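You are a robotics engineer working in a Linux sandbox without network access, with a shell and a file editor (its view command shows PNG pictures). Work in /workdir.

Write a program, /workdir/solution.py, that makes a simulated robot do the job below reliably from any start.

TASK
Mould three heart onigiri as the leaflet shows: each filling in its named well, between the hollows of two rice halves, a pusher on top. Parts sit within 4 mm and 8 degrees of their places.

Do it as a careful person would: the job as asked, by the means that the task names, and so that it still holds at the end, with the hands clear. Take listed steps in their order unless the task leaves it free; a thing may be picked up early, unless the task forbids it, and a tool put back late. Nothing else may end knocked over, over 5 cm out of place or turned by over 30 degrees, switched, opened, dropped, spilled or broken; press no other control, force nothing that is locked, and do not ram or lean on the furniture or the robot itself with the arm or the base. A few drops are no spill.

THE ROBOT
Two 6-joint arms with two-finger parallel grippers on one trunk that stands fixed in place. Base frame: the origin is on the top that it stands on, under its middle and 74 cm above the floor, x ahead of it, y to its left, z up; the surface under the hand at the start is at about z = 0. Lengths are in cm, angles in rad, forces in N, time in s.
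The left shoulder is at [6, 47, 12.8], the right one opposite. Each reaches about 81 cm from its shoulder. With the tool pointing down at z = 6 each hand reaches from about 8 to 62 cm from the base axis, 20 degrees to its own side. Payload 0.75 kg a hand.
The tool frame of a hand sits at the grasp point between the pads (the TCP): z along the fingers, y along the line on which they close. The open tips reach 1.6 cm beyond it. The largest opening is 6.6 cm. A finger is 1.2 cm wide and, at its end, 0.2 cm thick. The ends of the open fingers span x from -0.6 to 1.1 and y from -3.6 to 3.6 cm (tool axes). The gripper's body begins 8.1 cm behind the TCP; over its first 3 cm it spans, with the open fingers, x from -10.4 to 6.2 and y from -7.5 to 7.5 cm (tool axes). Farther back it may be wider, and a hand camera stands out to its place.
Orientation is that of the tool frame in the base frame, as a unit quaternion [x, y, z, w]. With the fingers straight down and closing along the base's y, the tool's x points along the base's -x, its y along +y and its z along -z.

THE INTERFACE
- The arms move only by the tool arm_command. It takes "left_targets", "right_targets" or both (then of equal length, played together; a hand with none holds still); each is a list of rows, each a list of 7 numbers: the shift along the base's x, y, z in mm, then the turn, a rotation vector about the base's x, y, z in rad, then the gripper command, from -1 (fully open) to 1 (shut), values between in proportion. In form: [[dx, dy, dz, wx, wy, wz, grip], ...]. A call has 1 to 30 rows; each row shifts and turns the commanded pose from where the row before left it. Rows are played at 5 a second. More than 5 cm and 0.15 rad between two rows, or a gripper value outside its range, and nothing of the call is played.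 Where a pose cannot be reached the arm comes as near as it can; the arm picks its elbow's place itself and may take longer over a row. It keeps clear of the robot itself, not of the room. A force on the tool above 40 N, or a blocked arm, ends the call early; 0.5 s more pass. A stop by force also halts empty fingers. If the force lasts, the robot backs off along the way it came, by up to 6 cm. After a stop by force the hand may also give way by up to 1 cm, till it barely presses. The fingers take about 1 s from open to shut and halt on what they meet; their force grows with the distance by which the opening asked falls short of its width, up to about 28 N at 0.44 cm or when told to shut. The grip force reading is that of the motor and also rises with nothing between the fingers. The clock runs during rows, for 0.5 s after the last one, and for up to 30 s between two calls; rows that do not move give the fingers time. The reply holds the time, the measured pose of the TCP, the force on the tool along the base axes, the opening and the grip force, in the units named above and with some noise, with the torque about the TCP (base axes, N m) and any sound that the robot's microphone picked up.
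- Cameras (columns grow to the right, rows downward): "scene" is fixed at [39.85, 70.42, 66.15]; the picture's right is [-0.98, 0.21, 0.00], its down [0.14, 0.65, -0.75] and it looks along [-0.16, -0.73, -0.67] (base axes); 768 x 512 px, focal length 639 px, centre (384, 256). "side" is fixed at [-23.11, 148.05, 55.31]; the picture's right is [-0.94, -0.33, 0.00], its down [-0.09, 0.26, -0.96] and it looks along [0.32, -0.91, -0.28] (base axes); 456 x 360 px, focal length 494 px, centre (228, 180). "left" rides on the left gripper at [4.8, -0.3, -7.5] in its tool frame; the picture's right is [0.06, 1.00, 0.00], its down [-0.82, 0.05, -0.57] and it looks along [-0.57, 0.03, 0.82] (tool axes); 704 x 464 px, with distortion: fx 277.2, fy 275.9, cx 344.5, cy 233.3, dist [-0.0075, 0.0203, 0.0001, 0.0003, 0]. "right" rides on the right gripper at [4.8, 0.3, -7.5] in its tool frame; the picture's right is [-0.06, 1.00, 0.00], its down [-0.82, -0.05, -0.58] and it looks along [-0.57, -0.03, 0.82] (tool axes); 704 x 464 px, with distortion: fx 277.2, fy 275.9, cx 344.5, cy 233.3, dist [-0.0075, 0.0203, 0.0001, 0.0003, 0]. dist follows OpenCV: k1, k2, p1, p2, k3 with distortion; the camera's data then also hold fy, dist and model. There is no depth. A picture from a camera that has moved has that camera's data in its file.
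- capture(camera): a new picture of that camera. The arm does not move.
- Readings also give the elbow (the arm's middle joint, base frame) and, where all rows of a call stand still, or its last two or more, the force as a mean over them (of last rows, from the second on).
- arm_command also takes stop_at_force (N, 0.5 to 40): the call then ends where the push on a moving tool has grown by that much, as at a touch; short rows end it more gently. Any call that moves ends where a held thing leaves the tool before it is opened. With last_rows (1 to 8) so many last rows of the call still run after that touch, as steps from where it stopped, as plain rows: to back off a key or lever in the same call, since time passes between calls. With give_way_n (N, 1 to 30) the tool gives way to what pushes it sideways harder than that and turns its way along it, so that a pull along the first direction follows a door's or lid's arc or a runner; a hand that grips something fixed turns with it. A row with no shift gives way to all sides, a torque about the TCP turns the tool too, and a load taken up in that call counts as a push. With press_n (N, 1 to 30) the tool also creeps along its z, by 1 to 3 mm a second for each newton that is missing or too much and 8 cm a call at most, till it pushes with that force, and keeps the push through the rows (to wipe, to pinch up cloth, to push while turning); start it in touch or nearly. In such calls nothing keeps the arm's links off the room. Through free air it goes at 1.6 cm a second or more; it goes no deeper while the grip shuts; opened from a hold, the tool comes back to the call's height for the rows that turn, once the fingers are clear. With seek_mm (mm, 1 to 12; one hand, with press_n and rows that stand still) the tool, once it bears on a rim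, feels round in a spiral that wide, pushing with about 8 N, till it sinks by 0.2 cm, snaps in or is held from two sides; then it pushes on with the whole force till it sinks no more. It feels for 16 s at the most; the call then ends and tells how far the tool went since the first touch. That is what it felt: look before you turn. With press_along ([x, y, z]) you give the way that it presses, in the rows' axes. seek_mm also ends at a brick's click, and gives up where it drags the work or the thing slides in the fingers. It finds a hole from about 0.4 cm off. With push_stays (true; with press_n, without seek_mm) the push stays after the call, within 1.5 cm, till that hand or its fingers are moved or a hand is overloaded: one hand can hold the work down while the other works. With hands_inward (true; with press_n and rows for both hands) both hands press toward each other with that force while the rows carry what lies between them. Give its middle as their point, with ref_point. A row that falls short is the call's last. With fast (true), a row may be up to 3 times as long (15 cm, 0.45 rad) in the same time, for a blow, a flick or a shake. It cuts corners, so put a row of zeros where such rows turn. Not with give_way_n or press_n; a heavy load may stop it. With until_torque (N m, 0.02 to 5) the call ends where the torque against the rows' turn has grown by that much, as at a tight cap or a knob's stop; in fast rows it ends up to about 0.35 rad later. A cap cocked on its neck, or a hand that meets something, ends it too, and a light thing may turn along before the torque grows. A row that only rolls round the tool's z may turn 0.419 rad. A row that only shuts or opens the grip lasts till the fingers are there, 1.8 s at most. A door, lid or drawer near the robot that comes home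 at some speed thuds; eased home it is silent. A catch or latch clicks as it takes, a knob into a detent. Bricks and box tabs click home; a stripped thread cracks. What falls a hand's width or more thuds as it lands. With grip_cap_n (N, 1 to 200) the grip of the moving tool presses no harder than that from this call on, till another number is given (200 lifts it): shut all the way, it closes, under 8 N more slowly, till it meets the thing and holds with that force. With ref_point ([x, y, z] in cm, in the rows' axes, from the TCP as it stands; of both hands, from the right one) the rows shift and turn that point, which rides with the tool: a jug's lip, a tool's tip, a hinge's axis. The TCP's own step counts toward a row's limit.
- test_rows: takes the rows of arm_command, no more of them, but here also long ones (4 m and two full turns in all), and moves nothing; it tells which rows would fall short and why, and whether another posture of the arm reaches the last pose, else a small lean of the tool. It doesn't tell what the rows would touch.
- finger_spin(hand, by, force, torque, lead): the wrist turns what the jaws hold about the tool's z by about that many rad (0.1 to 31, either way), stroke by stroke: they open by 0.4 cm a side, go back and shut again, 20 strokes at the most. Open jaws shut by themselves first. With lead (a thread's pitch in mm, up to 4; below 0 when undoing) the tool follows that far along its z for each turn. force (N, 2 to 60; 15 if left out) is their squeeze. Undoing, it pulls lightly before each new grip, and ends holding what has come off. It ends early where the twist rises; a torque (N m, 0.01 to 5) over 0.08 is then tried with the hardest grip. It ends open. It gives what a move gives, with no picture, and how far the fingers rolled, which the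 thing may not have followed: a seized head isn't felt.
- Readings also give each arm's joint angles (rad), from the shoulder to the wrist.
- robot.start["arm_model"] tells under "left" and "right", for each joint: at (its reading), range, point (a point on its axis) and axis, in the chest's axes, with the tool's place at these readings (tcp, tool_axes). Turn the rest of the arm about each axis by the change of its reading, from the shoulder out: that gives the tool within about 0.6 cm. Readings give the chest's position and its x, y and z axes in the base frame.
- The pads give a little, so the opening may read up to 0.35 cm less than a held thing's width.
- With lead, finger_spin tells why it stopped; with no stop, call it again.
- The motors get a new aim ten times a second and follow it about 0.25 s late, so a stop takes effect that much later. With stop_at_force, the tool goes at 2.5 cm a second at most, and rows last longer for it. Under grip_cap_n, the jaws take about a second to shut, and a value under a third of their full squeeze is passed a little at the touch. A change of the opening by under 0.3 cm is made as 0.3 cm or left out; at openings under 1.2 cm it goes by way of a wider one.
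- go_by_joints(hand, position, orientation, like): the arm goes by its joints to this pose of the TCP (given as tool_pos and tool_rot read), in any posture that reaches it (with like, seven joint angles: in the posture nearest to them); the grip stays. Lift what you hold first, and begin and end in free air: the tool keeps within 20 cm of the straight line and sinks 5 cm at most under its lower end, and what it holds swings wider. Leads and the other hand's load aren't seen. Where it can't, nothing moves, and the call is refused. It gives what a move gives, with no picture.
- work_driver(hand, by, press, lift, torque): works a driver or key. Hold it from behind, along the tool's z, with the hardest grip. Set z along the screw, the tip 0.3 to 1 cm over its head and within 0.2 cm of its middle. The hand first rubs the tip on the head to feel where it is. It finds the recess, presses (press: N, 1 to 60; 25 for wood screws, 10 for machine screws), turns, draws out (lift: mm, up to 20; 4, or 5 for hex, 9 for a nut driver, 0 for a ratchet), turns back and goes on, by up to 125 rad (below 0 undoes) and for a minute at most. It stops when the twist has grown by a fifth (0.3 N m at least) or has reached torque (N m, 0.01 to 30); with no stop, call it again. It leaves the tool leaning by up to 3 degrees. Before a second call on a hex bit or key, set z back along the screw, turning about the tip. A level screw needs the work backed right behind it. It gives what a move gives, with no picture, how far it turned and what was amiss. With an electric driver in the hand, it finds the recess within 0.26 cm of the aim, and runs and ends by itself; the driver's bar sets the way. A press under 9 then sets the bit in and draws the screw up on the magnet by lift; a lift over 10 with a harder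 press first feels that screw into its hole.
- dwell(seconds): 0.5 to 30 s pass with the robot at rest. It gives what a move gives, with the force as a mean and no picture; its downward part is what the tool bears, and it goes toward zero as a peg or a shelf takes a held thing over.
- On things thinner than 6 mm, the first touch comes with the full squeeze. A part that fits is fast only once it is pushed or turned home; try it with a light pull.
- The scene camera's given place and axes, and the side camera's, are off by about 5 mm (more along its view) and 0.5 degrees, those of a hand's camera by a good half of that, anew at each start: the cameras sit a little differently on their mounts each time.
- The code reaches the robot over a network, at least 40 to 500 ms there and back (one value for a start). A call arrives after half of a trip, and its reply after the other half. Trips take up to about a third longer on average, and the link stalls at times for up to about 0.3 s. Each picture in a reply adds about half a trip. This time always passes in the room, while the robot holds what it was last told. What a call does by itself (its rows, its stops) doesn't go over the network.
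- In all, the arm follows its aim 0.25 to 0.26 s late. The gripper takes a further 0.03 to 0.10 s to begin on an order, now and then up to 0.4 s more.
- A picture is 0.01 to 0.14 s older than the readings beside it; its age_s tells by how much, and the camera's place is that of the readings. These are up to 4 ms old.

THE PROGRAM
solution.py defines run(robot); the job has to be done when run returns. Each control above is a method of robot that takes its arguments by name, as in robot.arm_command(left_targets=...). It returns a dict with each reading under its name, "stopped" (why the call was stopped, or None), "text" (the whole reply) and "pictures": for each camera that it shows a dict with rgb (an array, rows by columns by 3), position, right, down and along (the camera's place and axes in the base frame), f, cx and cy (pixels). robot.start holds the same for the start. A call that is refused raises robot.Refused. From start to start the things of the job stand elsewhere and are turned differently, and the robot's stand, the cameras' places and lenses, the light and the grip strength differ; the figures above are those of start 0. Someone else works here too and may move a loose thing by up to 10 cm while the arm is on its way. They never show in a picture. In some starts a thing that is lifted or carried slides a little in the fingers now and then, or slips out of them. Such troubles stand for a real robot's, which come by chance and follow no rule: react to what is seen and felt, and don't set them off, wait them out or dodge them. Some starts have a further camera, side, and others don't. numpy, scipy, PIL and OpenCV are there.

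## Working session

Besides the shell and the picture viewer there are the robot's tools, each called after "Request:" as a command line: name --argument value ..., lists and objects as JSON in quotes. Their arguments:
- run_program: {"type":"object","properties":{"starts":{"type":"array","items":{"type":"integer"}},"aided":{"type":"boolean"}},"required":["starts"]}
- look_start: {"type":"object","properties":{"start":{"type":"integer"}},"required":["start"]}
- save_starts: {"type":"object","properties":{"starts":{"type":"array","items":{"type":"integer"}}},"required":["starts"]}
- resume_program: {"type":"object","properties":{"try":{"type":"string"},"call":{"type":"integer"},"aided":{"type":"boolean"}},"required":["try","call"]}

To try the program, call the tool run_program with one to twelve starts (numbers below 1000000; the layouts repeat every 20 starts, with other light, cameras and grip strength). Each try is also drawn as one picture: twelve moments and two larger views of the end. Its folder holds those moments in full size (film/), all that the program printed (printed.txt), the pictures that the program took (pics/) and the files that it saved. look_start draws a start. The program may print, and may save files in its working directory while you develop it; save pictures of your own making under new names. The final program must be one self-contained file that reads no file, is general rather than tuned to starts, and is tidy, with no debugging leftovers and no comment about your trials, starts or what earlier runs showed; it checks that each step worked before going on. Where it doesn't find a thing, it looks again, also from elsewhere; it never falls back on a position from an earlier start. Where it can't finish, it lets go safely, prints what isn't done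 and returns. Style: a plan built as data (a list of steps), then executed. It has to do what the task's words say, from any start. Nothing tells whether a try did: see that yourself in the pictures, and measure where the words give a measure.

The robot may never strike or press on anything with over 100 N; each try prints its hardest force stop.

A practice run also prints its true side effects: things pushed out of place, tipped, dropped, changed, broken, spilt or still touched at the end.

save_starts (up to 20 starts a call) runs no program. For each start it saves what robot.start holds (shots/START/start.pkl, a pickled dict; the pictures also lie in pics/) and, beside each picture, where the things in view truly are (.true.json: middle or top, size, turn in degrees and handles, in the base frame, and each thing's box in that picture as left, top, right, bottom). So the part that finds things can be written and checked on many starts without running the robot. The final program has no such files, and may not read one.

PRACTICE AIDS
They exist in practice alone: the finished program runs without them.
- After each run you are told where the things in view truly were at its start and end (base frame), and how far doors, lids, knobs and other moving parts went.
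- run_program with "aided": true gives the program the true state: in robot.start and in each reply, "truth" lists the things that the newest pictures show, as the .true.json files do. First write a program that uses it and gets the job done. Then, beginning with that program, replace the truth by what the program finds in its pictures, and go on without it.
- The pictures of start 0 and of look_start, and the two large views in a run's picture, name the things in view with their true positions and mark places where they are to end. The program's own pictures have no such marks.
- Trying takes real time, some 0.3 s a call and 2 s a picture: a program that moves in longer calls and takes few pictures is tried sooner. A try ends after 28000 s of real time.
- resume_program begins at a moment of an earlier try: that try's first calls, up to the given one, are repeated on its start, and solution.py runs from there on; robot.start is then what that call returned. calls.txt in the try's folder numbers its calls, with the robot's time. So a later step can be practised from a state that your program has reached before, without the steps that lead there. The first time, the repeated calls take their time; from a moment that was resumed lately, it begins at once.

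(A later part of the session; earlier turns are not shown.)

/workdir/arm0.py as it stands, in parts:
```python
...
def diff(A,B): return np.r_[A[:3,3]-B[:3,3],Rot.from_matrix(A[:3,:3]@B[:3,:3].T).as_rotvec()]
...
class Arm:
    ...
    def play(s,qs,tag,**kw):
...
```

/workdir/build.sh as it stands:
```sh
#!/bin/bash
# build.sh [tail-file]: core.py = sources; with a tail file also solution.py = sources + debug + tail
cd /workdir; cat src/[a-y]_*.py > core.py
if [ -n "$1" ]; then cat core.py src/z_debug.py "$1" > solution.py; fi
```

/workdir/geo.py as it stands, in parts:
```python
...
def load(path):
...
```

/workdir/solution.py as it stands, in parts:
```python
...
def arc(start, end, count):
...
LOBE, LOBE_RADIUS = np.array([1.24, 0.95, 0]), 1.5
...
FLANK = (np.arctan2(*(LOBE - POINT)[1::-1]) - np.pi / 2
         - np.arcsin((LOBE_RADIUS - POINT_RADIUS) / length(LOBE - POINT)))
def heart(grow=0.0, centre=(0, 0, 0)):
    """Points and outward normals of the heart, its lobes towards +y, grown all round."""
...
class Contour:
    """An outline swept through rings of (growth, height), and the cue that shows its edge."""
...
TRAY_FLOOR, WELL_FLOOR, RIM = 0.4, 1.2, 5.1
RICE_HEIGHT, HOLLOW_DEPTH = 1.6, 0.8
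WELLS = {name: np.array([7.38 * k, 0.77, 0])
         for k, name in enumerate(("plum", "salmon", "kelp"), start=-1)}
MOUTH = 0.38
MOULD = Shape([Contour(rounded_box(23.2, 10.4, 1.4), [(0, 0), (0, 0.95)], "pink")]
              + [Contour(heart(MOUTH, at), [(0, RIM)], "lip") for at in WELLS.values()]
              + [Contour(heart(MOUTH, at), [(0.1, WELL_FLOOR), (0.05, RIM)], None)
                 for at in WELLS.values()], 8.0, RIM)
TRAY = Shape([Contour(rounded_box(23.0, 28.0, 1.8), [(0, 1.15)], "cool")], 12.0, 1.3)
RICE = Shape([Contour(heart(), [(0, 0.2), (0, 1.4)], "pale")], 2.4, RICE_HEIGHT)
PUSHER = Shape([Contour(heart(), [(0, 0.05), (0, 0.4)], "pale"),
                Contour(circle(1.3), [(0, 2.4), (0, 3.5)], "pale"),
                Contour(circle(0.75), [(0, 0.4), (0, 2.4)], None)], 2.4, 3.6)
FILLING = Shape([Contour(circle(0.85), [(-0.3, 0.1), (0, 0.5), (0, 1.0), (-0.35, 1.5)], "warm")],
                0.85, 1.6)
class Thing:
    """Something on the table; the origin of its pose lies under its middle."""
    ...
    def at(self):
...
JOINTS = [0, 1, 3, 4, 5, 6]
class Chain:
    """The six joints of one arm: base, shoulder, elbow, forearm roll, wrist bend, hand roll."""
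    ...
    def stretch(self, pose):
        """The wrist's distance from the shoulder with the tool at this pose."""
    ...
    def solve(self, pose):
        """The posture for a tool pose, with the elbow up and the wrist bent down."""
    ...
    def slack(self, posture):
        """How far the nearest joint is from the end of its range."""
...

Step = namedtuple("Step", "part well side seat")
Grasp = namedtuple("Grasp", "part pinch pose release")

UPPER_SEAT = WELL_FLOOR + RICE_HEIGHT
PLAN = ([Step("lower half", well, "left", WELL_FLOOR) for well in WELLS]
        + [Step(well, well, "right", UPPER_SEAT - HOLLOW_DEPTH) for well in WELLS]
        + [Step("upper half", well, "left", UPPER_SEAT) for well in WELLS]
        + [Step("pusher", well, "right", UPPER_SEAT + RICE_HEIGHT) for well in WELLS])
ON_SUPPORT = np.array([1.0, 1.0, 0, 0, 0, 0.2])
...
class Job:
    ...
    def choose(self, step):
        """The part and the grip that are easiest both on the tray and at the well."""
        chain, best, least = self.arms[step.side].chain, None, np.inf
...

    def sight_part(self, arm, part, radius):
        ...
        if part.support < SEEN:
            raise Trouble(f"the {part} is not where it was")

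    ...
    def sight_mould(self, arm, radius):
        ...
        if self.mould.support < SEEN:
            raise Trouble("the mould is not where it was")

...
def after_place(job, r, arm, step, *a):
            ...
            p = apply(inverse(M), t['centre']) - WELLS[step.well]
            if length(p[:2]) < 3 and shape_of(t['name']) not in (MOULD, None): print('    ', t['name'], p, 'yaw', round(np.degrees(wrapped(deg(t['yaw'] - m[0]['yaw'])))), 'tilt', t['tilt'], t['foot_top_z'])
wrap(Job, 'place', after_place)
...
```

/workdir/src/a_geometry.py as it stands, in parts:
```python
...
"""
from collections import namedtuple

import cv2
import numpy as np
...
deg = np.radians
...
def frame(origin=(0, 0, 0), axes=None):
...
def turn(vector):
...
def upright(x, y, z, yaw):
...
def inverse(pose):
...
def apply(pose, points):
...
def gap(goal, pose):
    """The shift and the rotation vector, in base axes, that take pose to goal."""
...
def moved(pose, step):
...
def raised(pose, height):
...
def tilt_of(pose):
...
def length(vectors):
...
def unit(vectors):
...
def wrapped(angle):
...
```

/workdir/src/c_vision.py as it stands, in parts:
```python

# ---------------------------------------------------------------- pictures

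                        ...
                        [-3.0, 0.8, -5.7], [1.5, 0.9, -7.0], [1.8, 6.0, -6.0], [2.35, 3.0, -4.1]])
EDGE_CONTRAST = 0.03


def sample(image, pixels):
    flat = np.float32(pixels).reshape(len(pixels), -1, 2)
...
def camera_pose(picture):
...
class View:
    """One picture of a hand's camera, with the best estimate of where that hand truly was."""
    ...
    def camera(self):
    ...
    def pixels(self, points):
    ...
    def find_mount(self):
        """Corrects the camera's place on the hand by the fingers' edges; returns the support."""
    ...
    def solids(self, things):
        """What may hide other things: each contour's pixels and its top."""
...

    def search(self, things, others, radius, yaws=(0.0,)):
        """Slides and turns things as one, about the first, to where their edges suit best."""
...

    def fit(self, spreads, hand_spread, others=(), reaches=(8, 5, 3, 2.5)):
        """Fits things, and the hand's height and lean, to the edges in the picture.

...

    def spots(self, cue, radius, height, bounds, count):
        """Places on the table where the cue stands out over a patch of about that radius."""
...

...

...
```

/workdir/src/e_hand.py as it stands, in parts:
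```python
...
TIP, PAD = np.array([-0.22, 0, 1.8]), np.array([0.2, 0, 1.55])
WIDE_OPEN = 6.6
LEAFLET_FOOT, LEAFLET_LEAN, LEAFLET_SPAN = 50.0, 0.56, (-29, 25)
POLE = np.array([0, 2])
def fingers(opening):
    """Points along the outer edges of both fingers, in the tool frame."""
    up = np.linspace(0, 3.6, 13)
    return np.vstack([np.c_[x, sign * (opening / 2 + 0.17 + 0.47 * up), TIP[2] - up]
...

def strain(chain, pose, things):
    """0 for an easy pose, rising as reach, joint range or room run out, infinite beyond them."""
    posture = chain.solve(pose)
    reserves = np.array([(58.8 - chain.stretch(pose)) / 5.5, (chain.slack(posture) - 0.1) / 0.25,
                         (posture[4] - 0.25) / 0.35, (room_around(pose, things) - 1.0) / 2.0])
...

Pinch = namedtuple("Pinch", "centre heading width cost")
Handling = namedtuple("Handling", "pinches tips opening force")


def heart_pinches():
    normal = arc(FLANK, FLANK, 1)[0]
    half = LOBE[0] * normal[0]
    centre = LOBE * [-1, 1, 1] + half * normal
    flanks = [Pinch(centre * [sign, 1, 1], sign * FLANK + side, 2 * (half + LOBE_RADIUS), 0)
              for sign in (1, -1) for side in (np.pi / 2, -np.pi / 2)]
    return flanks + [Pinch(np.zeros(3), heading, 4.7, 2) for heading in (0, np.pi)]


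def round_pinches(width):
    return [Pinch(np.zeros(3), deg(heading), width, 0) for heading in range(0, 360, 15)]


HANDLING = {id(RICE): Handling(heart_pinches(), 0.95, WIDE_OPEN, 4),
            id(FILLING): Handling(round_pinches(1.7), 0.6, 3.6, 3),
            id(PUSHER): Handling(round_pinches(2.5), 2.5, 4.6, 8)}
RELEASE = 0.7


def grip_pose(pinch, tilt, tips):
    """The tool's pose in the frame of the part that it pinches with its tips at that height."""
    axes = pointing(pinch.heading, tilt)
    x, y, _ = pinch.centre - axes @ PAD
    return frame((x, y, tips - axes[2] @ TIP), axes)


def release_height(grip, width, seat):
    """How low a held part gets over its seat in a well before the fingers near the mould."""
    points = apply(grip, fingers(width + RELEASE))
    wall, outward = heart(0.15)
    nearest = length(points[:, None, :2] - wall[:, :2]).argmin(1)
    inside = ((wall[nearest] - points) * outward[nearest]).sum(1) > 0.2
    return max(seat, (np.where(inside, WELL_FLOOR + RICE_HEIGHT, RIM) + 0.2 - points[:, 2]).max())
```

View /workdir/tmp/v.png

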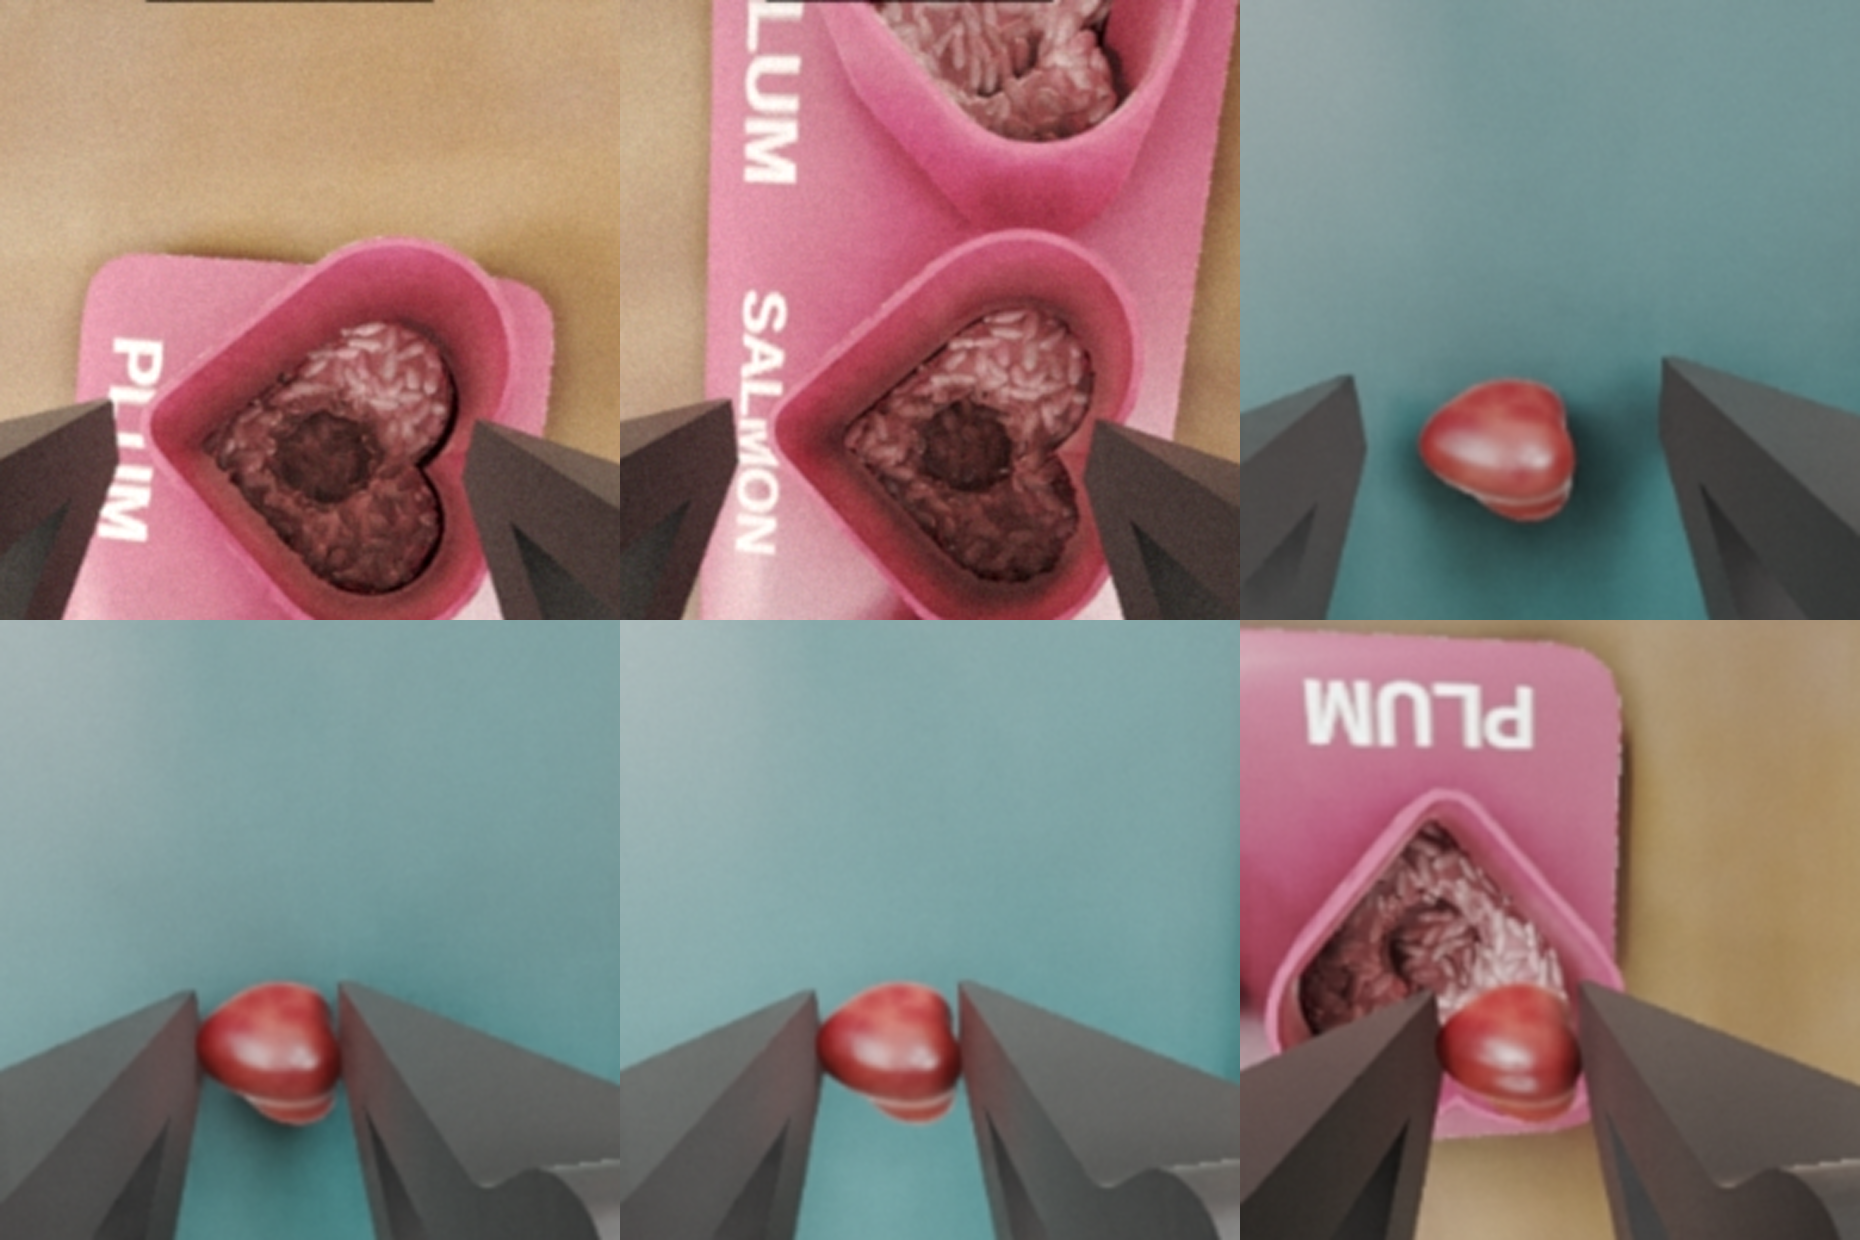

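```bash
cd /workdir && python3 - <<'EOF'
p='src/c_vision.py'; s=open(p).read()
i=s.index("    def search(self"); j=s.index("    def fit(self")
s=s[:i]+'''    def search(self, thing, others, radius, swing=0.0):
        """Slides and turns a thing on its support to where its edges suit the picture best."""
        start, hiding = thing.pose, self.solids(others)
        step = max(2.5 * length(thing.at - self.camera[:3, 3]) / self.focal[0], radius / 12)
        ticks = np.arange(-round(radius / step), round(radius / step) + 1) * step
        shifts = np.stack(np.meshgrid(ticks, ticks, [0]), -1).reshape(-1, 3)
        shifts = shifts[length(shifts) <= radius + step / 2]
        turns = 0 if thing.shape is FILLING else round(swing * thing.shape.radius / 0.33)
        best, least = start, np.inf
        for yaw in np.linspace(-swing, swing, 2 * turns + 1) if turns else [0]:
            thing.pose = moved(start, np.r_[0, 0, 0, Z * yaw])
            scores, count = np.zeros(len(shifts)), 10
            for contour, points, normals in self.outline(thing, hiding + self.solids([thing])):
                values = sample(self.field(contour.cue), self.pixels(points[::2] + shifts[:, None]))
                scores += (values if values.ndim == 2 else (values * normals[::2]).sum(2)).sum(1)
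                count += values.shape[1]
            costs = 0.03 * length(shifts) / radius - scores / count
            if costs.min() < least:
                best, least = frame(shifts[costs.argmin()]) @ thing.pose, costs.min()
        thing.pose = best

'''+s[j:]
i=s.index("    def spots(self")
s=s[:i]+'''    def trace(self, thing):
        """The thing's shape with the very outline that this picture shows of it."""
        contours = []
        for contour, points, normals in self.outline(thing, self.solids([thing]), margin=6):
            slopes = self.slopes(points, normals)
            reach = 3 + 2 * contour.roughness * length(slopes).mean()
            miss, found = self.edges(contour.cue, points, normals, reach)
            points = points + slopes * (miss / length(slopes) ** 2)[:, None]
            outward = unit(slopes @ thing.pose[:3, :3] * [1, 1, 0])
            if found.sum() > 2:
                outline = apply(inverse(thing.pose), points[found]), outward[found]
                contours.append(Contour(outline, [(0, 0)], contour.cue))
        return thing.shape._replace(contours=contours)

    def from_hand(self):
        """The same picture, with places given in the tool frame."""
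        view = copy(self)
        view.tool = np.eye(4)
        return view
'''
s=s.replace("/ total\n","/ max(total, 1)\n")
open(p,'w').write(s)
p='src/a_geometry.py'; s=open(p).read()
s=s.replace("from collections import namedtuple\n","from collections import namedtuple\nfrom copy import copy\n")
open(p,'w').write(s)

p='src/e_hand.py'; s=open(p).read()
i=s.index("Pinch = namedtuple")
s=s[:i]+'''Pinch = namedtuple("Pinch", "centre heading width cost")
Handling = namedtuple("Handling", "pinches tips opening force release")


def heart_pinches():
    normal = arc(FLANK, FLANK, 1)[0]
    half = LOBE[0] * normal[0]
    centre = LOBE * [-1, 1, 1] + half * normal
    flanks = [Pinch(centre * [sign, 1, 1], sign * FLANK + side, 2 * (half + LOBE_RADIUS), 0)
              for sign in (1, -1) for side in (np.pi / 2, -np.pi / 2)]
    return flanks + [Pinch(np.zeros(3), heading, 4.7, 2) for heading in (0, np.pi)]


def round_pinches(width):
    return [Pinch(np.zeros(3), deg(heading), width, 0) for heading in range(0, 360, 15)]


HANDLING = {"rice": Handling(heart_pinches(), 0.9, WIDE_OPEN, 4, 0.7),
            "filling": Handling(round_pinches(1.7), 0.6, 3.6, 3, 0.45),
            "pusher": Handling(round_pinches(2.35), 2.4, 4.6, 10, 0.7)}


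def grip_pose(pinch, tilt, tips):
    """The tool's pose in the frame of the part that it pinches with its tips at that height."""
    axes = pointing(pinch.heading, tilt)
    x, y, _ = pinch.centre - axes @ PAD
    return frame((x, y, tips - axes[2] @ TIP), axes)


def release_height(grip, opening, seat):
    """How low a held part gets over its seat in a well before the fingers near the mould."""
    points = apply(grip, fingers(opening))
    wall, outward = heart(MOUTH - 0.22)
    nearest = length(points[:, None, :2] - wall[:, :2]).argmin(1)
    inside = ((wall[nearest] - points) * outward[nearest]).sum(1) > 0
    floor = np.where(inside, WELL_FLOOR + RICE_HEIGHT, RIM)
    return max(seat + 0.1, (floor + 0.2 - points[:, 2]).max())
'''
s=s.replace("up = np.linspace(0, 3.6, 13)","up = np.linspace(0, 3.6, 25)")
s=s.replace("(58.8 - chain.stretch(pose)) / 5.5, (chain.slack(posture) - 0.1) / 0.25,","(STRETCH + 0.3 - chain.stretch(pose)) / 5.5,\n                         (chain.slack(posture) - 0.08) / 0.3,")
s=s.replace("WIDE_OPEN = 6.6\n","WIDE_OPEN, STRETCH = 6.6, 58.5\n")
open(p,'w').write(s)
EOF
cat > src/f_arm.py <<'EOF'


# ---------------------------------------------------------------- one arm

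class Trouble(Exception):
    """A move or a check did not go as it should."""


SAG = np.array([0, 0.021, 0.011, 0, 0, 0])
PLAY = np.array([0.005, 0.039, 0.016, 0.004, 0.006, 0.006])
SCATTER = np.array([0.0017, 0.003, 0.003, 0.003, 0.003, 0.003])
TOLERANCE = np.array([0.06, 0.06, 0.11, deg(1.2), deg(1.2), deg(1.0)])
HAND_DOUBT = np.array([0, 0, 0.8, deg(4), deg(4), 0])


def glide(start, goal, spin=0.0):
    """Poses from start to goal that turn about the vertical by spin on the way."""
    step = gap(frame(goal[:3, 3], turn(-Z * spin) @ goal[:3, :3]), start)
    count = int(max(length(step[:3]) / 3.5, (length(step[3:]) + abs(spin)) / 0.125)) + 1
    return [moved(moved(start, step * k / count), np.r_[0, 0, 0, Z * spin * k / count])
            for k in range(1, count + 1)]


class Lag:
    """A Kalman filter on each joint's sag and play, by which it comes to rest off its aim."""

    def __init__(self):
        self.terms = np.c_[SAG, PLAY / 2]
        self.variance = np.array([np.diag([0.01, 0.001 + 0.07 * play]) ** 2 for play in PLAY])

    def expected(self, way):
        return self.terms[:, 0] - way * self.terms[:, 1]

    def learn(self, lag, way, driven, travel):
        self.variance[:, 0, 0] += (0.02 * travel) ** 2 + 0.0012 ** 2
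        slope = np.c_[np.ones(6), -way] * driven[:, None]
        spread = np.einsum("jab,jb->ja", self.variance, slope)
        gain = spread / ((slope * spread).sum(1) + SCATTER ** 2)[:, None]
        self.terms += gain * (lag - self.expected(way))[:, None]
        self.variance -= gain[:, :, None] * spread[:, None]


class Arm:
    """Steers one arm joint by joint, so that each joint's sag and play can be made up for.

    `posture` is what the motors read, `aim` what they were last told, and `offset` how far the
    pictures show the tool's height and lean to be from what is read.
    """

    def __init__(self, robot, side):
        self.robot, self.side = robot, side
        start = robot.start
        axes = Rotation.from_matrix(np.array(start["chest axes"]).T).as_matrix()
        self.chain = Chain(start["arm_model"][side], frame(start["chest position"], axes))
        self.posture, self.aim = self.chain.home, self.chain.home - SAG
        self.lag, self.way = Lag(), np.zeros(6)
        self.offset, self.doubt = np.zeros(6), HAND_DOUBT
        self.nominal_mount = inverse(self.chain.tool) @ camera_pose(start["pictures"][side])
        self.mount, self.mount_support = self.nominal_mount, 0.0
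        self.grip, self.opening = -1.0, start[side + "_grip_width"]
        self.outward = np.sign(self.chain.shoulder[1])

    @property
    def tool(self):
        return moved(self.chain.pose(self.posture), self.offset)

    def posture_for(self, pose):
        return self.chain.solve(moved(pose, -self.offset))

    def within_reach(self, pose):
        """The pose, drawn level towards the shoulder as far as the arm's reach needs."""
        wrist = apply(moved(pose, -self.offset), self.chain.wrist_in_tool) - self.chain.shoulder
        excess = length(wrist[:2]) - np.sqrt(max(STRETCH ** 2 - wrist[2] ** 2, 0))
        return frame(-unit(wrist * [1, 1, 0]) * max(excess, 0)) @ pose

    def strain(self, pose, things):
        """0 for an easy pose, rising as reach, joint range or room run out, infinite beyond."""
        read = moved(pose, -self.offset)
        posture = self.chain.solve(read)
        reserves = np.array([(STRETCH + 0.4 - self.chain.stretch(read)) / 5.5,
                             (self.chain.slack(posture) - 0.06) / 0.32,
                             (posture[4] - 0.25) / 0.35, (room_around(pose, things) - 1) / 2])
        return np.inf if reserves.min() < 0 else 4 * np.sum(np.maximum(1 - reserves, 0) ** 2)

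    def send(self, aims, **options):
        """Plays the postures as rows and takes the readings."""
        rows = []
        for aim in aims:
            size = gap(self.chain.pose(aim), self.chain.pose(self.aim))
            count = int(max(length(size[:3]) / 4.7, length(size[3:]) / 0.143)) + 1
            poses = [self.chain.pose(q) for q in np.linspace(self.aim, aim, count + 1)]
            rows += [[*(gap(b, a) * [10, 10, 10, 1, 1, 1]).tolist(), self.grip]
                     for a, b in zip(poses, poses[1:])]
            self.aim = aim
        for first in range(0, len(rows), 30):
            options[self.side + "_targets"] = rows[first:first + 30]
            reply = self.robot.arm_command(**options)
            self.opening = reply[self.side + "_grip_width"]
            self.posture = np.array(reply[self.side + "_joint angles"])[JOINTS]
            if reply["stopped"]:
                self.aim, self.lag, self.way = self.posture - SAG, Lag(), np.zeros(6)
                self.doubt = HAND_DOUBT
                raise Trouble(f"the {self.side} arm stopped: {reply['stopped']}")

    def follow(self, postures):
        """Moves through the postures, each joint led by its sag and half its play."""
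        before, reached, aims = self.posture, self.posture, [self.aim]
        for posture in postures:
            moving = abs(posture - reached) > 0.0007
            self.way = np.where(moving, np.sign(posture - reached), self.way)
            reached = np.where(moving, posture, reached)
            aims.append(np.where(moving, posture - self.lag.expected(self.way), aims[-1]))
        self.send(aims[1:] + aims[-1:])
        travel = length(self.posture - before)
        self.lag.learn(self.posture - self.aim, self.way, reached != before, travel)
        self.doubt = np.minimum(self.doubt + 0.4 * HAND_DOUBT * travel, HAND_DOUBT)

    def error(self, goal):
        """How far the tool is from a pose, in tolerances."""
        return abs(gap(goal, self.tool) / TOLERANCE).max()

    def settle(self, goal, tries=1):
        """Brings the tool to a pose nearby; shoulder and elbow rest where the others will do."""
        for _ in range(tries):
            if self.error(goal) < 1:
                return
            error = gap(goal, self.tool) / TOLERANCE
            jacobian = self.chain.jacobian(self.posture) / TOLERANCE[:, None]
            posture = self.posture_for(goal)
            for used in ([1, 0, 0, 1, 1, 1], [1, 1, 0, 1, 1, 1]):
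                step = np.linalg.lstsq(jacobian * used, error, rcond=None)[0]
                if abs(error).max() < 8 and abs(jacobian @ step - error).max() < 0.7:
                    posture = self.posture + step * used
                    break
            if self.chain.slack(posture) < 0.02 or abs(posture - self.posture).max() > 1:
                raise Trouble(f"the {self.side} arm is at the end of its range")
            count = int(length(gap(goal, self.tool)[:3]) / 1.2) + 1
            self.follow(np.linspace(self.posture, posture, count + 1)[1:])

    def routes(self, goal, height):
        """Ways up to that height, across and down, which turn the hand at different places."""
        start = self.tool
        up, over = (raised(pose, max(height - pose[2, 3], 0)) for pose in (start, goal))
        spin = wrapped(heading_of(goal) - heading_of(start))
        hub = np.array([30, 24 * self.outward, max(up[2, 3], over[2, 3])])
        for place in (None, up[:3, 3], over[:3, 3], hub):
            first, last = (pose if place is None else frame(place, pose[:3, :3])
                           for pose in (up, over))
            for way_round in (spin, spin - np.copysign(2 * np.pi, spin)):
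                route = (glide(start, up) + glide(up, first) + glide(first, last, way_round)
                         + glide(last, over) + glide(over, goal))
                yield [self.within_reach(pose) for pose in route]

    def travel(self, goal, height, things):
        """Goes to a far pose by the easiest route; what the hand holds stays level."""
        best, least, start = None, np.inf, self.tool
        for route in self.routes(goal, height):
            postures = np.array([self.posture] + [self.posture_for(pose) for pose in route])
            if len(route) / 30 < least and abs(np.diff(postures, axis=0)).max() < 0.6:
                away = [pose for pose in route if length(gap(pose, start)[:2]) > 2
                        or length(gap(pose, start)[3:]) > 0.1] or route[-1:]
                cost = len(route) / 30 + max(self.strain(pose, things) for pose in away)
                if cost < least:
                    best, least = postures, cost
        if best is None:
            raise Trouble(f"the {self.side} arm has no free way")
        self.follow(best[1:][np.r_[abs(np.diff(best[:-1], axis=0)).max(1) > 1e-4, True]])

    def set_opening(self, opening):
        grip = float(np.clip(1 - 2 * opening / WIDE_OPEN, -1, 1))
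        if grip != self.grip:
            self.grip = grip
            self.send([self.aim] * 2)

    def squeeze(self, force):
        self.grip = 1.0
        self.send([self.aim] * 4, grip_cap_n=force)

    def view_of(self, picture):
        """The picture as a view; the open fingers in it tell how the camera sits on the hand."""
        self.posture = self.chain.solve(camera_pose(picture) @ inverse(self.nominal_mount))
        if self.grip == -1 and self.mount_support < 0.9 and self.tool[2, 3] > 15:
            view = View(picture, self.tool, self.nominal_mount, self.opening)
            support = view.find_mount()
            if support > self.mount_support:
                self.mount, self.mount_support = view.mount, support
        return View(picture, self.tool, self.mount, self.opening)

    def look(self):
        return self.view_of(self.robot.capture(camera=self.side)["pictures"][self.side])

    def fit(self, view, things, others=(), reaches=(8, 5, 3, 2.5)):
        """Fits things to a picture just taken, and learns the tool's true height and lean."""
        spreads = dict.fromkeys(things, ON_SUPPORT)
        self.doubt = view.fit(spreads, self.doubt + 0.06 * HAND_DOUBT, others, reaches)[0]
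        self.offset = gap(view.tool, self.chain.pose(self.posture))
EOF
python3 - <<'EOF'
p='/workdir/src/e_hand.py'; s=open(p).read()
i=s.index("def strain("); j=s.index("Pinch = namedtuple")
s=s[:i]+s[j:]
open(p,'w').write(s)
p='/workdir/src/c_vision.py'; s=open(p).read()
s=s.replace("EDGE_CONTRAST = 0.03\n","EDGE_CONTRAST = 0.03\nON_SUPPORT = np.array([1.0, 1.0, 0, 0, 0, 0.2])\nFIXED = np.zeros(6)\n")
open(p,'w').write(s)
EOF
cat > src/h_job.py <<'EOF'


# ---------------------------------------------------------------- the job

Step = namedtuple("Step", "part well side seat")
Grasp = namedtuple("Grasp", "part pinch pose")

UPPER_SEAT = WELL_FLOOR + RICE_HEIGHT
PLAN = ([Step("lower half", well, "left", WELL_FLOOR) for well in WELLS]
        + [Step(well, well, "right", UPPER_SEAT - HOLLOW_DEPTH) for well in WELLS]
        + [Step("upper half", well, "left", UPPER_SEAT) for well in WELLS]
        + [Step("pusher", well, "right", UPPER_SEAT + RICE_HEIGHT) for well in WELLS])

STATIONS = [(32, 10), (34, 37), (34, 30), (34, 44), (24, 22), (42, 22), (32, 0)]
SLIDE = np.array([0.4, 0.03, 0.4, 0.02, 0.2, 0.03])
SEEN, SWING, ATTEMPTS = 0.45, deg(15), 5


class Hold:
    """A part between the fingers: where it came from, and how it lies in the tool frame."""

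    def __init__(self, arm, view, part):
        self.arm, self.part, self.width = arm, part, arm.opening
        self.origin, self.offset = part.pose, arm.offset
        self.traced = Thing(part.name, view.trace(part), inverse(view.tool) @ part.pose)

    def tool_for(self, pose):
        return pose @ inverse(self.traced.pose)

    def check(self, view):
        """Makes sure that the part is still held, and follows it where it has slid."""
        if abs(self.arm.opening - self.width) > 0.5:
            raise Trouble(f"the {self.part} has slipped out")
        view, slid = view.from_hand(), copy(self.traced)
        view.fit({self.traced: FIXED}, FIXED, reaches=(3,))
        if self.traced.support < 0.7:
            view.fit({slid: SLIDE}, FIXED, reaches=(20, 14, 9, 6, 4, 3))
            if slid.support > self.traced.support + 0.2:
                self.traced = slid
        self.follow()

    def follow(self):
        self.part.pose = self.arm.tool @ self.traced.pose


class Job:
    def __init__(self, robot):
        self.robot = robot
        self.arms = {side: Arm(robot, side) for side in ("left", "right")}
        self.mould, self.trays, self.loose, self.seated = None, [], [], []
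        self.hold = None

    def obstacles(self, but=None):
        for thing, local in self.seated:
            thing.pose = self.mould.pose @ local
        things = self.loose + [self.mould] + [thing for thing, _ in self.seated]
        return [thing for thing in things if thing not in (None, but)]

    def travel(self, arm, goal, but=None):
        top = max([RIM] + [thing.at[2] + thing.shape.height for thing in self.obstacles()])
        below = arm.tool[2, 3] - self.hold.part.at[2] if self.hold else TIP[2]
        arm.travel(goal, top + below + 2.0, self.obstacles(but))

    def park(self, arm):
        self.travel(arm, frame((25, 42 * arm.outward, 18), pointing(np.pi, 0)))

    def station(self, arm, x, y):
        axes = pointing(-arm.outward * np.pi / 2, deg(30))
        self.travel(arm, frame((x, y * arm.outward, 24), axes))
        return arm.look()

    def well(self, step, height):
        return self.mould.pose @ frame(WELLS[step.well] + Z * height)

    def choose(self, arm, step):
        """The part and the grip that are easiest both on the tray and at the well."""
        best, least = None, np.inf
        parts = [thing for thing in self.loose if thing.name == step.part]
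        handling, everything = HANDLING[parts[0].shape.kind], self.obstacles()
        for pinch in handling.pinches:
            for tilt in deg(np.arange(5, 41, 5)):
                pose = grip_pose(pinch, tilt, handling.tips)
                release = release_height(pose, pinch.width + handling.release, step.seat)
                cost = pinch.cost + (tilt / 0.35) ** 2 + 4 * (release - step.seat) + max(
                    arm.strain(self.well(step, z) @ pose, everything) for z in (release, RIM + 1.5))
                for part in parts if cost < least else ():
                    others, pick = self.obstacles(part), part.pose @ pose
                    beside = distance_to(others, apply(pick, fingers(handling.opening)))
                    total = cost + arm.strain(pick, others) + 10 * max(0.8 - beside, 0)
                    if total < least:
                        best, least = Grasp(part, pinch, pose), total
        if best is None:
            raise Trouble(f"no grip brings the {step.part} to the {step.well} well")
        return best

    def sight_part(self, arm, part, radius):
        """Finds the part again near where it was; its neighbours help to tell the hand's lean."""
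        view, before, group = arm.look(), part.at.copy(), [part]
        afar = radius > 1
        view.search(part, self.obstacles(part), radius, SWING * afar)
        for thing in self.loose + self.trays:
            distance = length(thing.at - before)
            if thing is not part and distance < 18:
                thing.pose = frame(part.at - before) @ thing.pose
                view.outline(thing, view.solids([part]))
                if thing.shown > (0.15 if thing.shape is TRAY else 0.4):
                    group.append(thing)
                    if afar:
                        view.search(thing, self.obstacles(thing), 1 + 0.12 * distance, SWING)
        others = [thing for thing in self.obstacles() if thing not in group]
        arm.fit(view, group, others, (14, 10, 7, 5, 3, 2.5) if afar else (7, 5, 3, 2.5))
        if part.support < SEEN:
            raise Trouble(f"the {part} is not where it was")
        return view

    def sight_mould(self, arm, radius=0.0):
        """Finds the mould again near where it was, past what the hand holds."""
        view = arm.look()
        held = [self.hold.part] if self.hold else []
        if held:
            self.hold.check(view)
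        if radius:
            view.search(self.mould, self.loose + held, radius, SWING)
        for reaches in [(16, 12), (9, 7)] * bool(radius) + [(7, 5, 3, 2.5)]:
            arm.fit(view, [self.mould], self.obstacles(self.mould) + held, reaches)
            if held:
                self.hold.follow()
        if self.mould.support < SEEN:
            raise Trouble("the mould is not where it was")
        return view

    def pick(self, arm, grasp):
        part, handling = grasp.part, HANDLING[grasp.part.shape.kind]

        def goal(up):
            return raised(part.pose @ grasp.pose, up)

        arm.set_opening(handling.opening)
        self.travel(arm, goal(8), part)
        self.sight_part(arm, part, 3.5)
        arm.settle(goal(2.2))
        self.sight_part(arm, part, 0.8)
        arm.settle(goal(1.2))
        for _ in range(3):
            arm.settle(goal(0), 3)
            self.sight_part(arm, part, 0.3)
            if arm.error(goal(0)) < 2:
                break
        arm.squeeze(handling.force)
        if abs(arm.opening - grasp.pinch.width) > 0.5:
            raise Trouble(f"the fingers did not get the {part}")
        self.hold = Hold(arm, self.sight_part(arm, part, 0.3), part)
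        self.loose.remove(part)
        arm.settle(raised(arm.tool, 2.5))
        self.hold.check(arm.look())

    def place(self, arm, step):
        hold = self.hold
        opening = hold.width + HANDLING[hold.part.shape.kind].release

        def goal(height):
            return hold.tool_for(self.well(step, height))

        self.travel(arm, goal(RIM + 4.5))
        self.sight_mould(arm, 3.5)
        arm.settle(arm.within_reach(goal(RIM + 1.6)))
        self.sight_mould(arm)
        for _ in range(3):
            arm.settle(goal(RIM + 0.45), 3)
            self.sight_mould(arm)
            if arm.error(goal(RIM + 0.45)) < 1.6:
                break
        release = release_height(hold.tool_for(np.eye(4)), opening, step.seat)
        if release < RIM - 1.5:
            arm.settle(goal(release + 0.8), 2)
        for _ in range(2):
            arm.settle(goal(release), 3)
            self.sight_mould(arm)
            if arm.error(goal(release)) < 1.8:
                break
        arm.set_opening(opening)
        self.hold = None
        self.seated.append((hold.part, frame(WELLS[step.well] + Z * step.seat)))
        arm.look()
        arm.settle(arm.within_reach(raised(arm.tool, RIM + 4 - release)))
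        arm.set_opening(WIDE_OPEN)
        self.sight_mould(arm, 0.8)

    def put_back(self):
        """Sets the held part down where it came from."""
        hold, arm = self.hold, self.hold.arm
        self.travel(arm, hold.tool_for(raised(hold.origin, 4)))
        arm.offset = hold.offset
        hold.check(arm.look())
        arm.settle(hold.tool_for(raised(hold.origin, 1)), 2)
        arm.settle(hold.tool_for(raised(hold.origin, 0.1)), 2)
        arm.set_opening(hold.width + 1)

    def let_go(self, arm):
        """Leaves the hand empty, open and above everything."""
        try:
            if self.hold and abs(arm.opening - self.hold.width) < 0.5:
                self.put_back()
        except Trouble as trouble:
            print(trouble)
        self.hold = None
        if arm.grip == 1:
            arm.set_opening(arm.opening + 0.7)
        arm.settle(arm.within_reach(raised(arm.tool, max(12 - arm.tool[2, 3], 0))))
        arm.set_opening(WIDE_OPEN)

    def perform(self, step):
        arm, known = self.arms[step.side], any(thing.name == step.part for thing in self.loose)
        for attempt in range(ATTEMPTS):
            try:
                if attempt or not known:
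                    self.survey(arm)
                self.pick(arm, self.choose(arm, step))
                self.place(arm, step)
                return True
            except Trouble as trouble:
                print(trouble)
                self.let_go(arm)
        return False

    def carry_out(self, plan):
        for arm in self.arms.values():
            arm.view_of(self.robot.start["pictures"][arm.side])
        working = "right"
        for step in plan:
            if step.side != working:
                self.park(self.arms[working])
                working = step.side
            if not self.perform(step):
                break
        self.park(self.arms[working])
EOF
cat > src/z_debug.py <<'EOF'


# ================================================================ DEBUG
import pickle, time, traceback, sys
np.set_printoptions(precision=2, suppress=True, linewidth=200)
LOG = []
STATE = {}
_print = print
def print(*a):
    _print(f"[{STATE['robot'].n}]" if 'robot' in STATE else '', *a); LOG.append(dict(call='print', n=STATE['robot'].n if 'robot' in STATE else 0, text=' '.join(map(str, a))))
def shape_of(n): return MOULD if 'mould' in n else TRAY if 'tray' in n else RICE if 'rice' in n else PUSHER if 'pusher' in n else FILLING if 'filling' in n else None
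class Spy:
    def __init__(s, robot):
        s.robot = robot; s.start = robot.start; s.Refused = robot.Refused; s.n = 0; s.t = 0; s.truth = robot.start.get('truth'); STATE['robot'] = s
        LOG.append(dict(call='start', n=0, start={k: v for k, v in robot.start.items() if k != 'pictures'}, pics={c: {k: v for k, v in p.items() if k != 'rgb'} for c, p in robot.start['pictures'].items()}))
    def __getattr__(s, name):
        def call(**kw):
            r = getattr(s.robot, name)(**kw); s.n += 1
            s.t = r.get('time_s', s.t)
            if r.get('truth'): s.truth = r['truth']
            f = sys._getframe(1); where = []
            while f and len(where) < 8:
                if f.f_code.co_name != 'new': where.append(f'{f.f_code.co_name}')
                f = f.f_back
            e = dict(n=s.n, call=name, kw=kw, where=where, t=s.t, r={k: v for k, v in r.items() if k != 'pictures'})
            if name == 'capture': e['pic'] = {k: v for k, v in r['pictures'][kw['camera']].items() if k != 'rgb'}; STATE['cap'] = e
            STATE['last'] = e
            LOG.append(e); return r
        return call
def snap(job):
    held = job.hold.part if job.hold else None
    ths = job.loose + job.trays + [t for t in (job.mould, held) if t] + [t for t, _ in job.seated]
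    return [dict(name=t.name, kind=t.shape.kind, pose=t.pose.copy(), support=t.support, shown=t.shown, held=t is held) for t in ths]
def wrap(cls, name, after):
    old = getattr(cls, name)
    def new(self, *a, **k):
        r = None
        try:
            r = old(self, *a, **k); return r
        finally: after(self, r, *a, **k)
    setattr(cls, name, new)
def after_follow(arm, r, postures):
    STATE['last'].update(target=np.array(postures[-1]), posture=arm.posture.copy(), aim=arm.aim.copy(), lag=arm.lag.terms.copy(), way=arm.way.copy(), side=arm.side,
                   miss=gap(arm.chain.pose(arm.posture), arm.chain.pose(postures[-1])))
wrap(Arm, 'follow', after_follow)
def after_settle(arm, r, goal, *a): STATE['last'].setdefault('settled', gap(arm.tool, goal))
wrap(Arm, 'settle', after_settle)
def note(arm):
    job = STATE['job']
    STATE['cap'].update(things=snap(job), tool=arm.tool, mount=arm.mount, nominal=arm.nominal_mount, opening=arm.opening, offset=arm.offset.copy(), doubt=arm.doubt.copy(), side=arm.side, mount_support=arm.mount_support,
        in_hand=job.hold.traced.pose.copy() if job.hold else None, held_support=job.hold.traced.support if job.hold else None)
def after_look(arm, r): note(arm); STATE['cap']['before'] = dict(things=STATE['cap']['things'], tool=arm.tool, doubt=arm.doubt.copy())
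wrap(Arm, 'look', after_look)
for nm in [n for n in dir(Job) if n.startswith('sight') or n in ('discover', 'inspect')]: wrap(Job, nm, lambda job, r, arm, *a, **k: note(arm))
def after_check(hold, r, view):
    note(hold.arm); last = getattr(hold, 'last', hold.traced.pose)
    if abs(last - hold.traced.pose).max() > 0: print('   slid', gap(hold.traced.pose, last) * [1, 1, 1, 57, 57, 57], round(hold.traced.support, 2))
    hold.last = hold.traced.pose
wrap(Hold, 'check', after_check)
def after_hold(hold, r, *a): hold.last = hold.traced.pose
wrap(Hold, '__init__', after_hold)
wrap(Job, '__init__', lambda job, r, *a: STATE.update(job=job))
def after_choose(job, g, arm, step):
    STATE['line'] = 't=%.0f %s>%s' % (job.robot.t, step.part, step.well) + ('' if g is None else ' h%.0f t%.0f' % (np.degrees(g.pinch.heading), 180 - np.degrees(tilt_of(g.pose))))
    LOG.append(dict(call='choose', n=job.robot.n, step=tuple(step), grasp=None if g is None else dict(pose=g.pose, heading=g.pinch.heading, part=g.part.pose.copy())))
wrap(Job, 'choose', after_choose)
def after_place(job, r, arm, step, *a):
    T = job.robot.truth; line = STATE['line']
    m = [t for t in T or [] if 'mould' in t['name']]
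    if m:
        M = upright(*m[0]['centre'][:2], 0, deg(m[0]['yaw'])); got = []
        for t in T:
            p = apply(inverse(M), t['centre']) - WELLS[step.well]
            if length(p[:2]) < 3 and shape_of(t['name']) not in (MOULD, TRAY, None): got.append((p[2], ' | %s yaw %d tilt %d' % (p, round(np.degrees(wrapped(deg(t['yaw'] - m[0]['yaw'])))), t['tilt'])))
        if got: line += max(got)[1]
    LOG.append(dict(call='placed', n=job.robot.n, step=tuple(step), line=line))
    if STATE.get('verbose', True): print(line)
wrap(Job, 'place', after_place)
def true_survey(job, arm):
    for x, y in STATIONS[:3 if not getattr(arm, 'surveyed', 0) else 2]:
        view = job.station(arm, x, y)
        if (x, y) == STATIONS[0]: mould_view = view, arm.posture, arm.doubt
    arm.surveyed = 1
    if job.robot.start.get('truth'): job.robot.capture(camera='scene'); T = job.robot.truth
    seen = STATE.setdefault('seen', {})
    T = [t for e in LOG[-12:] if e['call'] == 'capture' and e['kw']['camera'] == arm.side for t in e['r']['truth']]
    mine = lambda t: (t.shape is RICE or t.shape is TRAY and t.at[1] > 0) == (arm.side == 'left')
    job.loose = [t for t in job.loose if not mine(t)]; job.trays = [t for t in job.trays if not mine(t)]
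    for t in T:
        s = shape_of(t['name'])
        if s is None: continue
        flip = t['tilt'] > 90
        name = s.kind if s in (MOULD, PUSHER, TRAY) else t['name'].split()[0] if s is FILLING else 'upper half' if flip else 'lower half'
        N = Thing(name, s, upright(*t['centre'][:2], t['foot_top_z'][0], deg(t['yaw'] - 180 * flip)))
        if s is MOULD: job.mould = N
        elif mine(N) and N.at[2] < 0.9 and not any(o.shape is s and length(o.at - N.at) < 1 for o in job.loose + job.trays): (job.trays if s is TRAY else job.loose).append(N)
    view, posture, arm.doubt = mould_view; now, arm.posture = arm.posture, posture
    view.search(job.mould, [], 3.5, SWING); arm.fit(view, [job.mould], [], (16, 12, 9, 7, 5, 3, 2.5)); arm.posture = now; arm.doubt = arm.doubt + 0.3 * HAND_DOUBT
def debug_run(robot, plan=None):
    t0 = time.time()
    try: Job(Spy(robot)).carry_out(plan or PLAN)
    except Exception: traceback.print_exc(file=sys.stdout)
    pickle.dump(LOG, open('log.pkl', 'wb')); print('real %.0f sim %.0f' % (time.time() - t0, STATE['robot'].t))
EOF
sed -i "/if job.robot.start.get('truth'): job.robot.capture(camera='scene')/d; /seen = STATE.setdefault/d" src/z_debug.py
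cat > tmp/t1.py <<'EOF'
Job.survey = true_survey
def run(robot): debug_run(robot)
EOF
cat > tmp/fake.py <<'EOF'
# dry run of planning without the simulator
import sys; sys.path.insert(0,'/workdir')
import solution as S, numpy as np, pickle, json, time
class Fake:
    Refused=RuntimeError
    def __init__(s,k):
        s.start=pickle.load(open(f'/workdir/shots/{k}/start.pkl','rb')); s.start['truth']=json.load(open(f'/workdir/shots/{k}/pics/000_scene.true.json'))['things']
for k in map(int,sys.argv[1:]):
    job=S.Job(S.Spy(Fake(k))); rows=[]
    for t in job.robot.truth:
        s = S.shape_of(t['name'])
        if s in (None,S.TRAY): continue
        flip = t['tilt'] > 90
        name = s.kind if s in (S.MOULD, S.PUSHER) else t['name'].split()[0] if s is S.FILLING else 'upper half' if flip else 'lower half'
        N = S.Thing(name, s, S.upright(*t['centre'][:2], t['foot_top_z'][0], S.deg(t['yaw'] - 180 * flip)))
        if s is S.MOULD: job.mould=N
        else: job.loose.append(N)
    def follow(arm,postures): arm.posture=np.array(postures[-1]); rows.append(len(postures))
    S.Arm.follow=follow; S.Arm.look=lambda a:None; working='right'; out=[]; t=time.time()
    try:
      for i,step in enumerate(S.PLAN):
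        arm=job.arms[step.side]
        if step.side!=working: job.park(job.arms[working]); working=step.side
        if i in (0,3):
            for st in S.STATIONS: job.station(arm,*st)
        g=job.choose(arm,step); h=S.HANDLING[g.part.shape.kind]; rel=S.release_height(g.pose,g.pinch.width+h.release,step.seat)
        job.travel(arm,S.raised(g.part.pose@g.pose,8),g.part); arm.posture=arm.posture_for(S.raised(g.part.pose@g.pose,2.5)); job.hold=g; job.loose.remove(g.part); g.part.pose=S.raised(g.part.pose,2.5)
        job.travel(arm,job.well(step,S.RIM+4.5)@g.pose); arm.posture=arm.posture_for(arm.within_reach(job.well(step,S.RIM+4)@g.pose))
        job.seated.append((g.part,S.frame(S.WELLS[step.well]+S.Z*step.seat))); job.hold=None
        out.append('%4.0f/%2.0f/%.1f'%(np.degrees(S.wrapped(g.pinch.heading)),180-np.degrees(S.tilt_of(g.pose)),rel))
      job.park(arm)
    except Exception as e: out.append(repr(e))
    print(k,' '.join(out),'rows',sum(rows),'%.0fs'%(time.time()-t),flush=True)
EOF
./build.sh tmp/t1.py; (python3 tmp/fake.py 0 1 2 3 4 5 6 7 8 9 > tmp/f1.txt &  python3 tmp/fake.py 10 11 12 13 14 15 16 17 18 19 > tmp/f2.txt; wait); cat tmp/f1.txt tmp/f2.txt
```

```text
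0 -132/ 5/4.4  -48/15/4.4   48/25/4.4  165/10/3.5   45/ 5/3.4  -90/15/2.9 -132/ 5/4.4   48/10/4.4   48/20/4.4  165/15/4.3   60/ 5/4.3    0/ 5/4.3 rows 816 14s
1  132/10/4.4  132/10/4.4  132/10/4.4 -105/25/3.0  165/10/3.5  -90/15/2.9  132/10/4.4  132/10/4.4  132/10/4.4 -135/25/4.3 -120/10/4.3    0/ 5/4.3 rows 641 15s
2  -48/ 5/4.4    0/15/4.4    0/30/4.4  165/15/3.7   45/ 5/3.4  -90/15/2.9  -48/ 5/4.4   48/15/4.4    0/30/4.4  165/20/4.3  165/ 5/4.3    0/ 5/4.3 rows 639 14s
3 -132/ 5/4.4  -48/15/4.4    0/25/4.4 -180/15/3.8   45/ 5/3.4  -90/15/2.9 -132/ 5/4.4   48/15/4.4   48/20/4.4 -180/20/4.3  120/ 5/4.3    0/ 5/4.3 rows 761 13s
4 -132/15/4.4 -132/ 5/4.4  -48/ 5/4.4  -90/20/2.8   45/ 5/3.4   45/15/3.5 -132/15/4.4 -132/ 5/4.4  -48/ 5/4.4    0/ 5/4.3   60/ 5/4.3   45/15/4.3 rows 809 13s
5 -132/ 5/4.4  -48/10/4.4    0/25/4.4 -180/10/3.7   45/ 5/3.4  -90/15/2.9 -132/ 5/4.4  -48/10/4.4 Trouble('the left arm has no free way') rows 414 8s
6 -132/ 5/4.4  -48/10/4.4    0/25/4.4 -180/15/3.8   45/ 5/3.4  -90/15/2.9 -132/ 5/4.4  -48/10/4.4    0/25/4.4  135/15/4.3   75/ 5/4.3    0/ 5/4.3 rows 609 12s
7  -48/ 5/4.4   48/20/4.4    0/30/4.4  135/15/3.5   45/ 5/3.4  -90/15/2.9  -48/ 5/4.4 Trouble('the left arm has no free way') rows 487 10s
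8 -180/30/4.4 -180/20/4.4  132/20/4.4  -90/20/2.8   45/ 5/3.4  -90/20/2.8 -180/30/4.4 -180/20/4.4   48/15/4.4  -90/ 5/4.3  150/ 5/4.3    0/ 5/4.3 rows 726 10s
9 -132/ 5/4.4  -48/20/4.4    0/30/4.4  165/15/3.7  165/10/3.5  -90/15/2.9 -132/ 5/4.4   48/15/4.4    0/30/4.4 Trouble('the right arm has no free way') rows 530 8s
10 -132/ 5/4.4  -48/ 5/4.4  -48/10/4.4  -90/15/2.9   15/10/3.5   15/20/3.7 -132/ 5/4.4  -48/ 5/4.4  -48/10/4.4    0/ 5/4.3   15/10/4.3   60/20/4.3 rows 839 15s
11 -132/ 5/4.4   48/ 5/4.4    0/25/4.4 -180/15/3.8   45/ 5/3.4  -90/15/2.9 -132/ 5/4.4 Trouble('the left arm has no free way') rows 459 11s
12 -132/ 5/4.4  -48/10/4.4    0/25/4.4   45/15/3.5   30/15/3.4   30/20/3.4 -132/ 5/4.4  -48/10/4.4  -48/25/4.4  120/15/4.3   60/15/4.3  105/15/4.3 rows 690 12s
13  132/20/4.4  132/10/4.4  132/ 5/4.4  -90/15/2.9  -90/ 5/3.4  -90/20/2.8  132/20/4.4  132/10/4.4  132/ 5/4.4 -150/10/4.3  165/ 5/4.3    0/ 5/4.3 rows 685 14s
14  -48/ 5/4.4    0/15/4.4    0/30/4.4  165/10/3.5   45/ 5/3.4  -90/20/2.8  -48/ 5/4.4 Trouble('the left arm has no free way') rows 385 9s
15 -132/ 5/4.4  -48/10/4.4    0/25/4.4 -180/15/3.8   45/ 5/3.4  -90/15/2.9 -132/ 5/4.4  -48/10/4.4   48/20/4.4 -180/15/4.3 -180/ 5/4.3    0/ 5/4.3 rows 618 12s
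16   48/10/4.4    0/25/4.4    0/35/4.4  165/10/3.5   45/ 5/3.4  -90/15/2.9  -48/15/4.4   48/25/4.4    0/35/4.4  165/15/4.3   75/ 5/4.3    0/ 5/4.3 rows 781 10s
17  -48/ 5/4.4    0/20/4.4    0/30/4.4  165/20/3.7  165/10/3.5  -90/10/3.1  -48/ 5/4.4 Trouble('the left arm has no free way') rows 358 7s
18  -48/ 5/4.4    0/15/4.4    0/30/4.4 -180/15/3.8   45/ 5/3.4  -90/15/2.9  -48/ 5/4.4 Trouble('the left arm has no free way') rows 379 8s
19  -48/ 5/4.4    0/15/4.4    0/30/4.4  165/20/3.7  165/10/3.5  -90/10/3.1  -48/ 5/4.4 Trouble('the left arm has no free way') rows 344 9s
```

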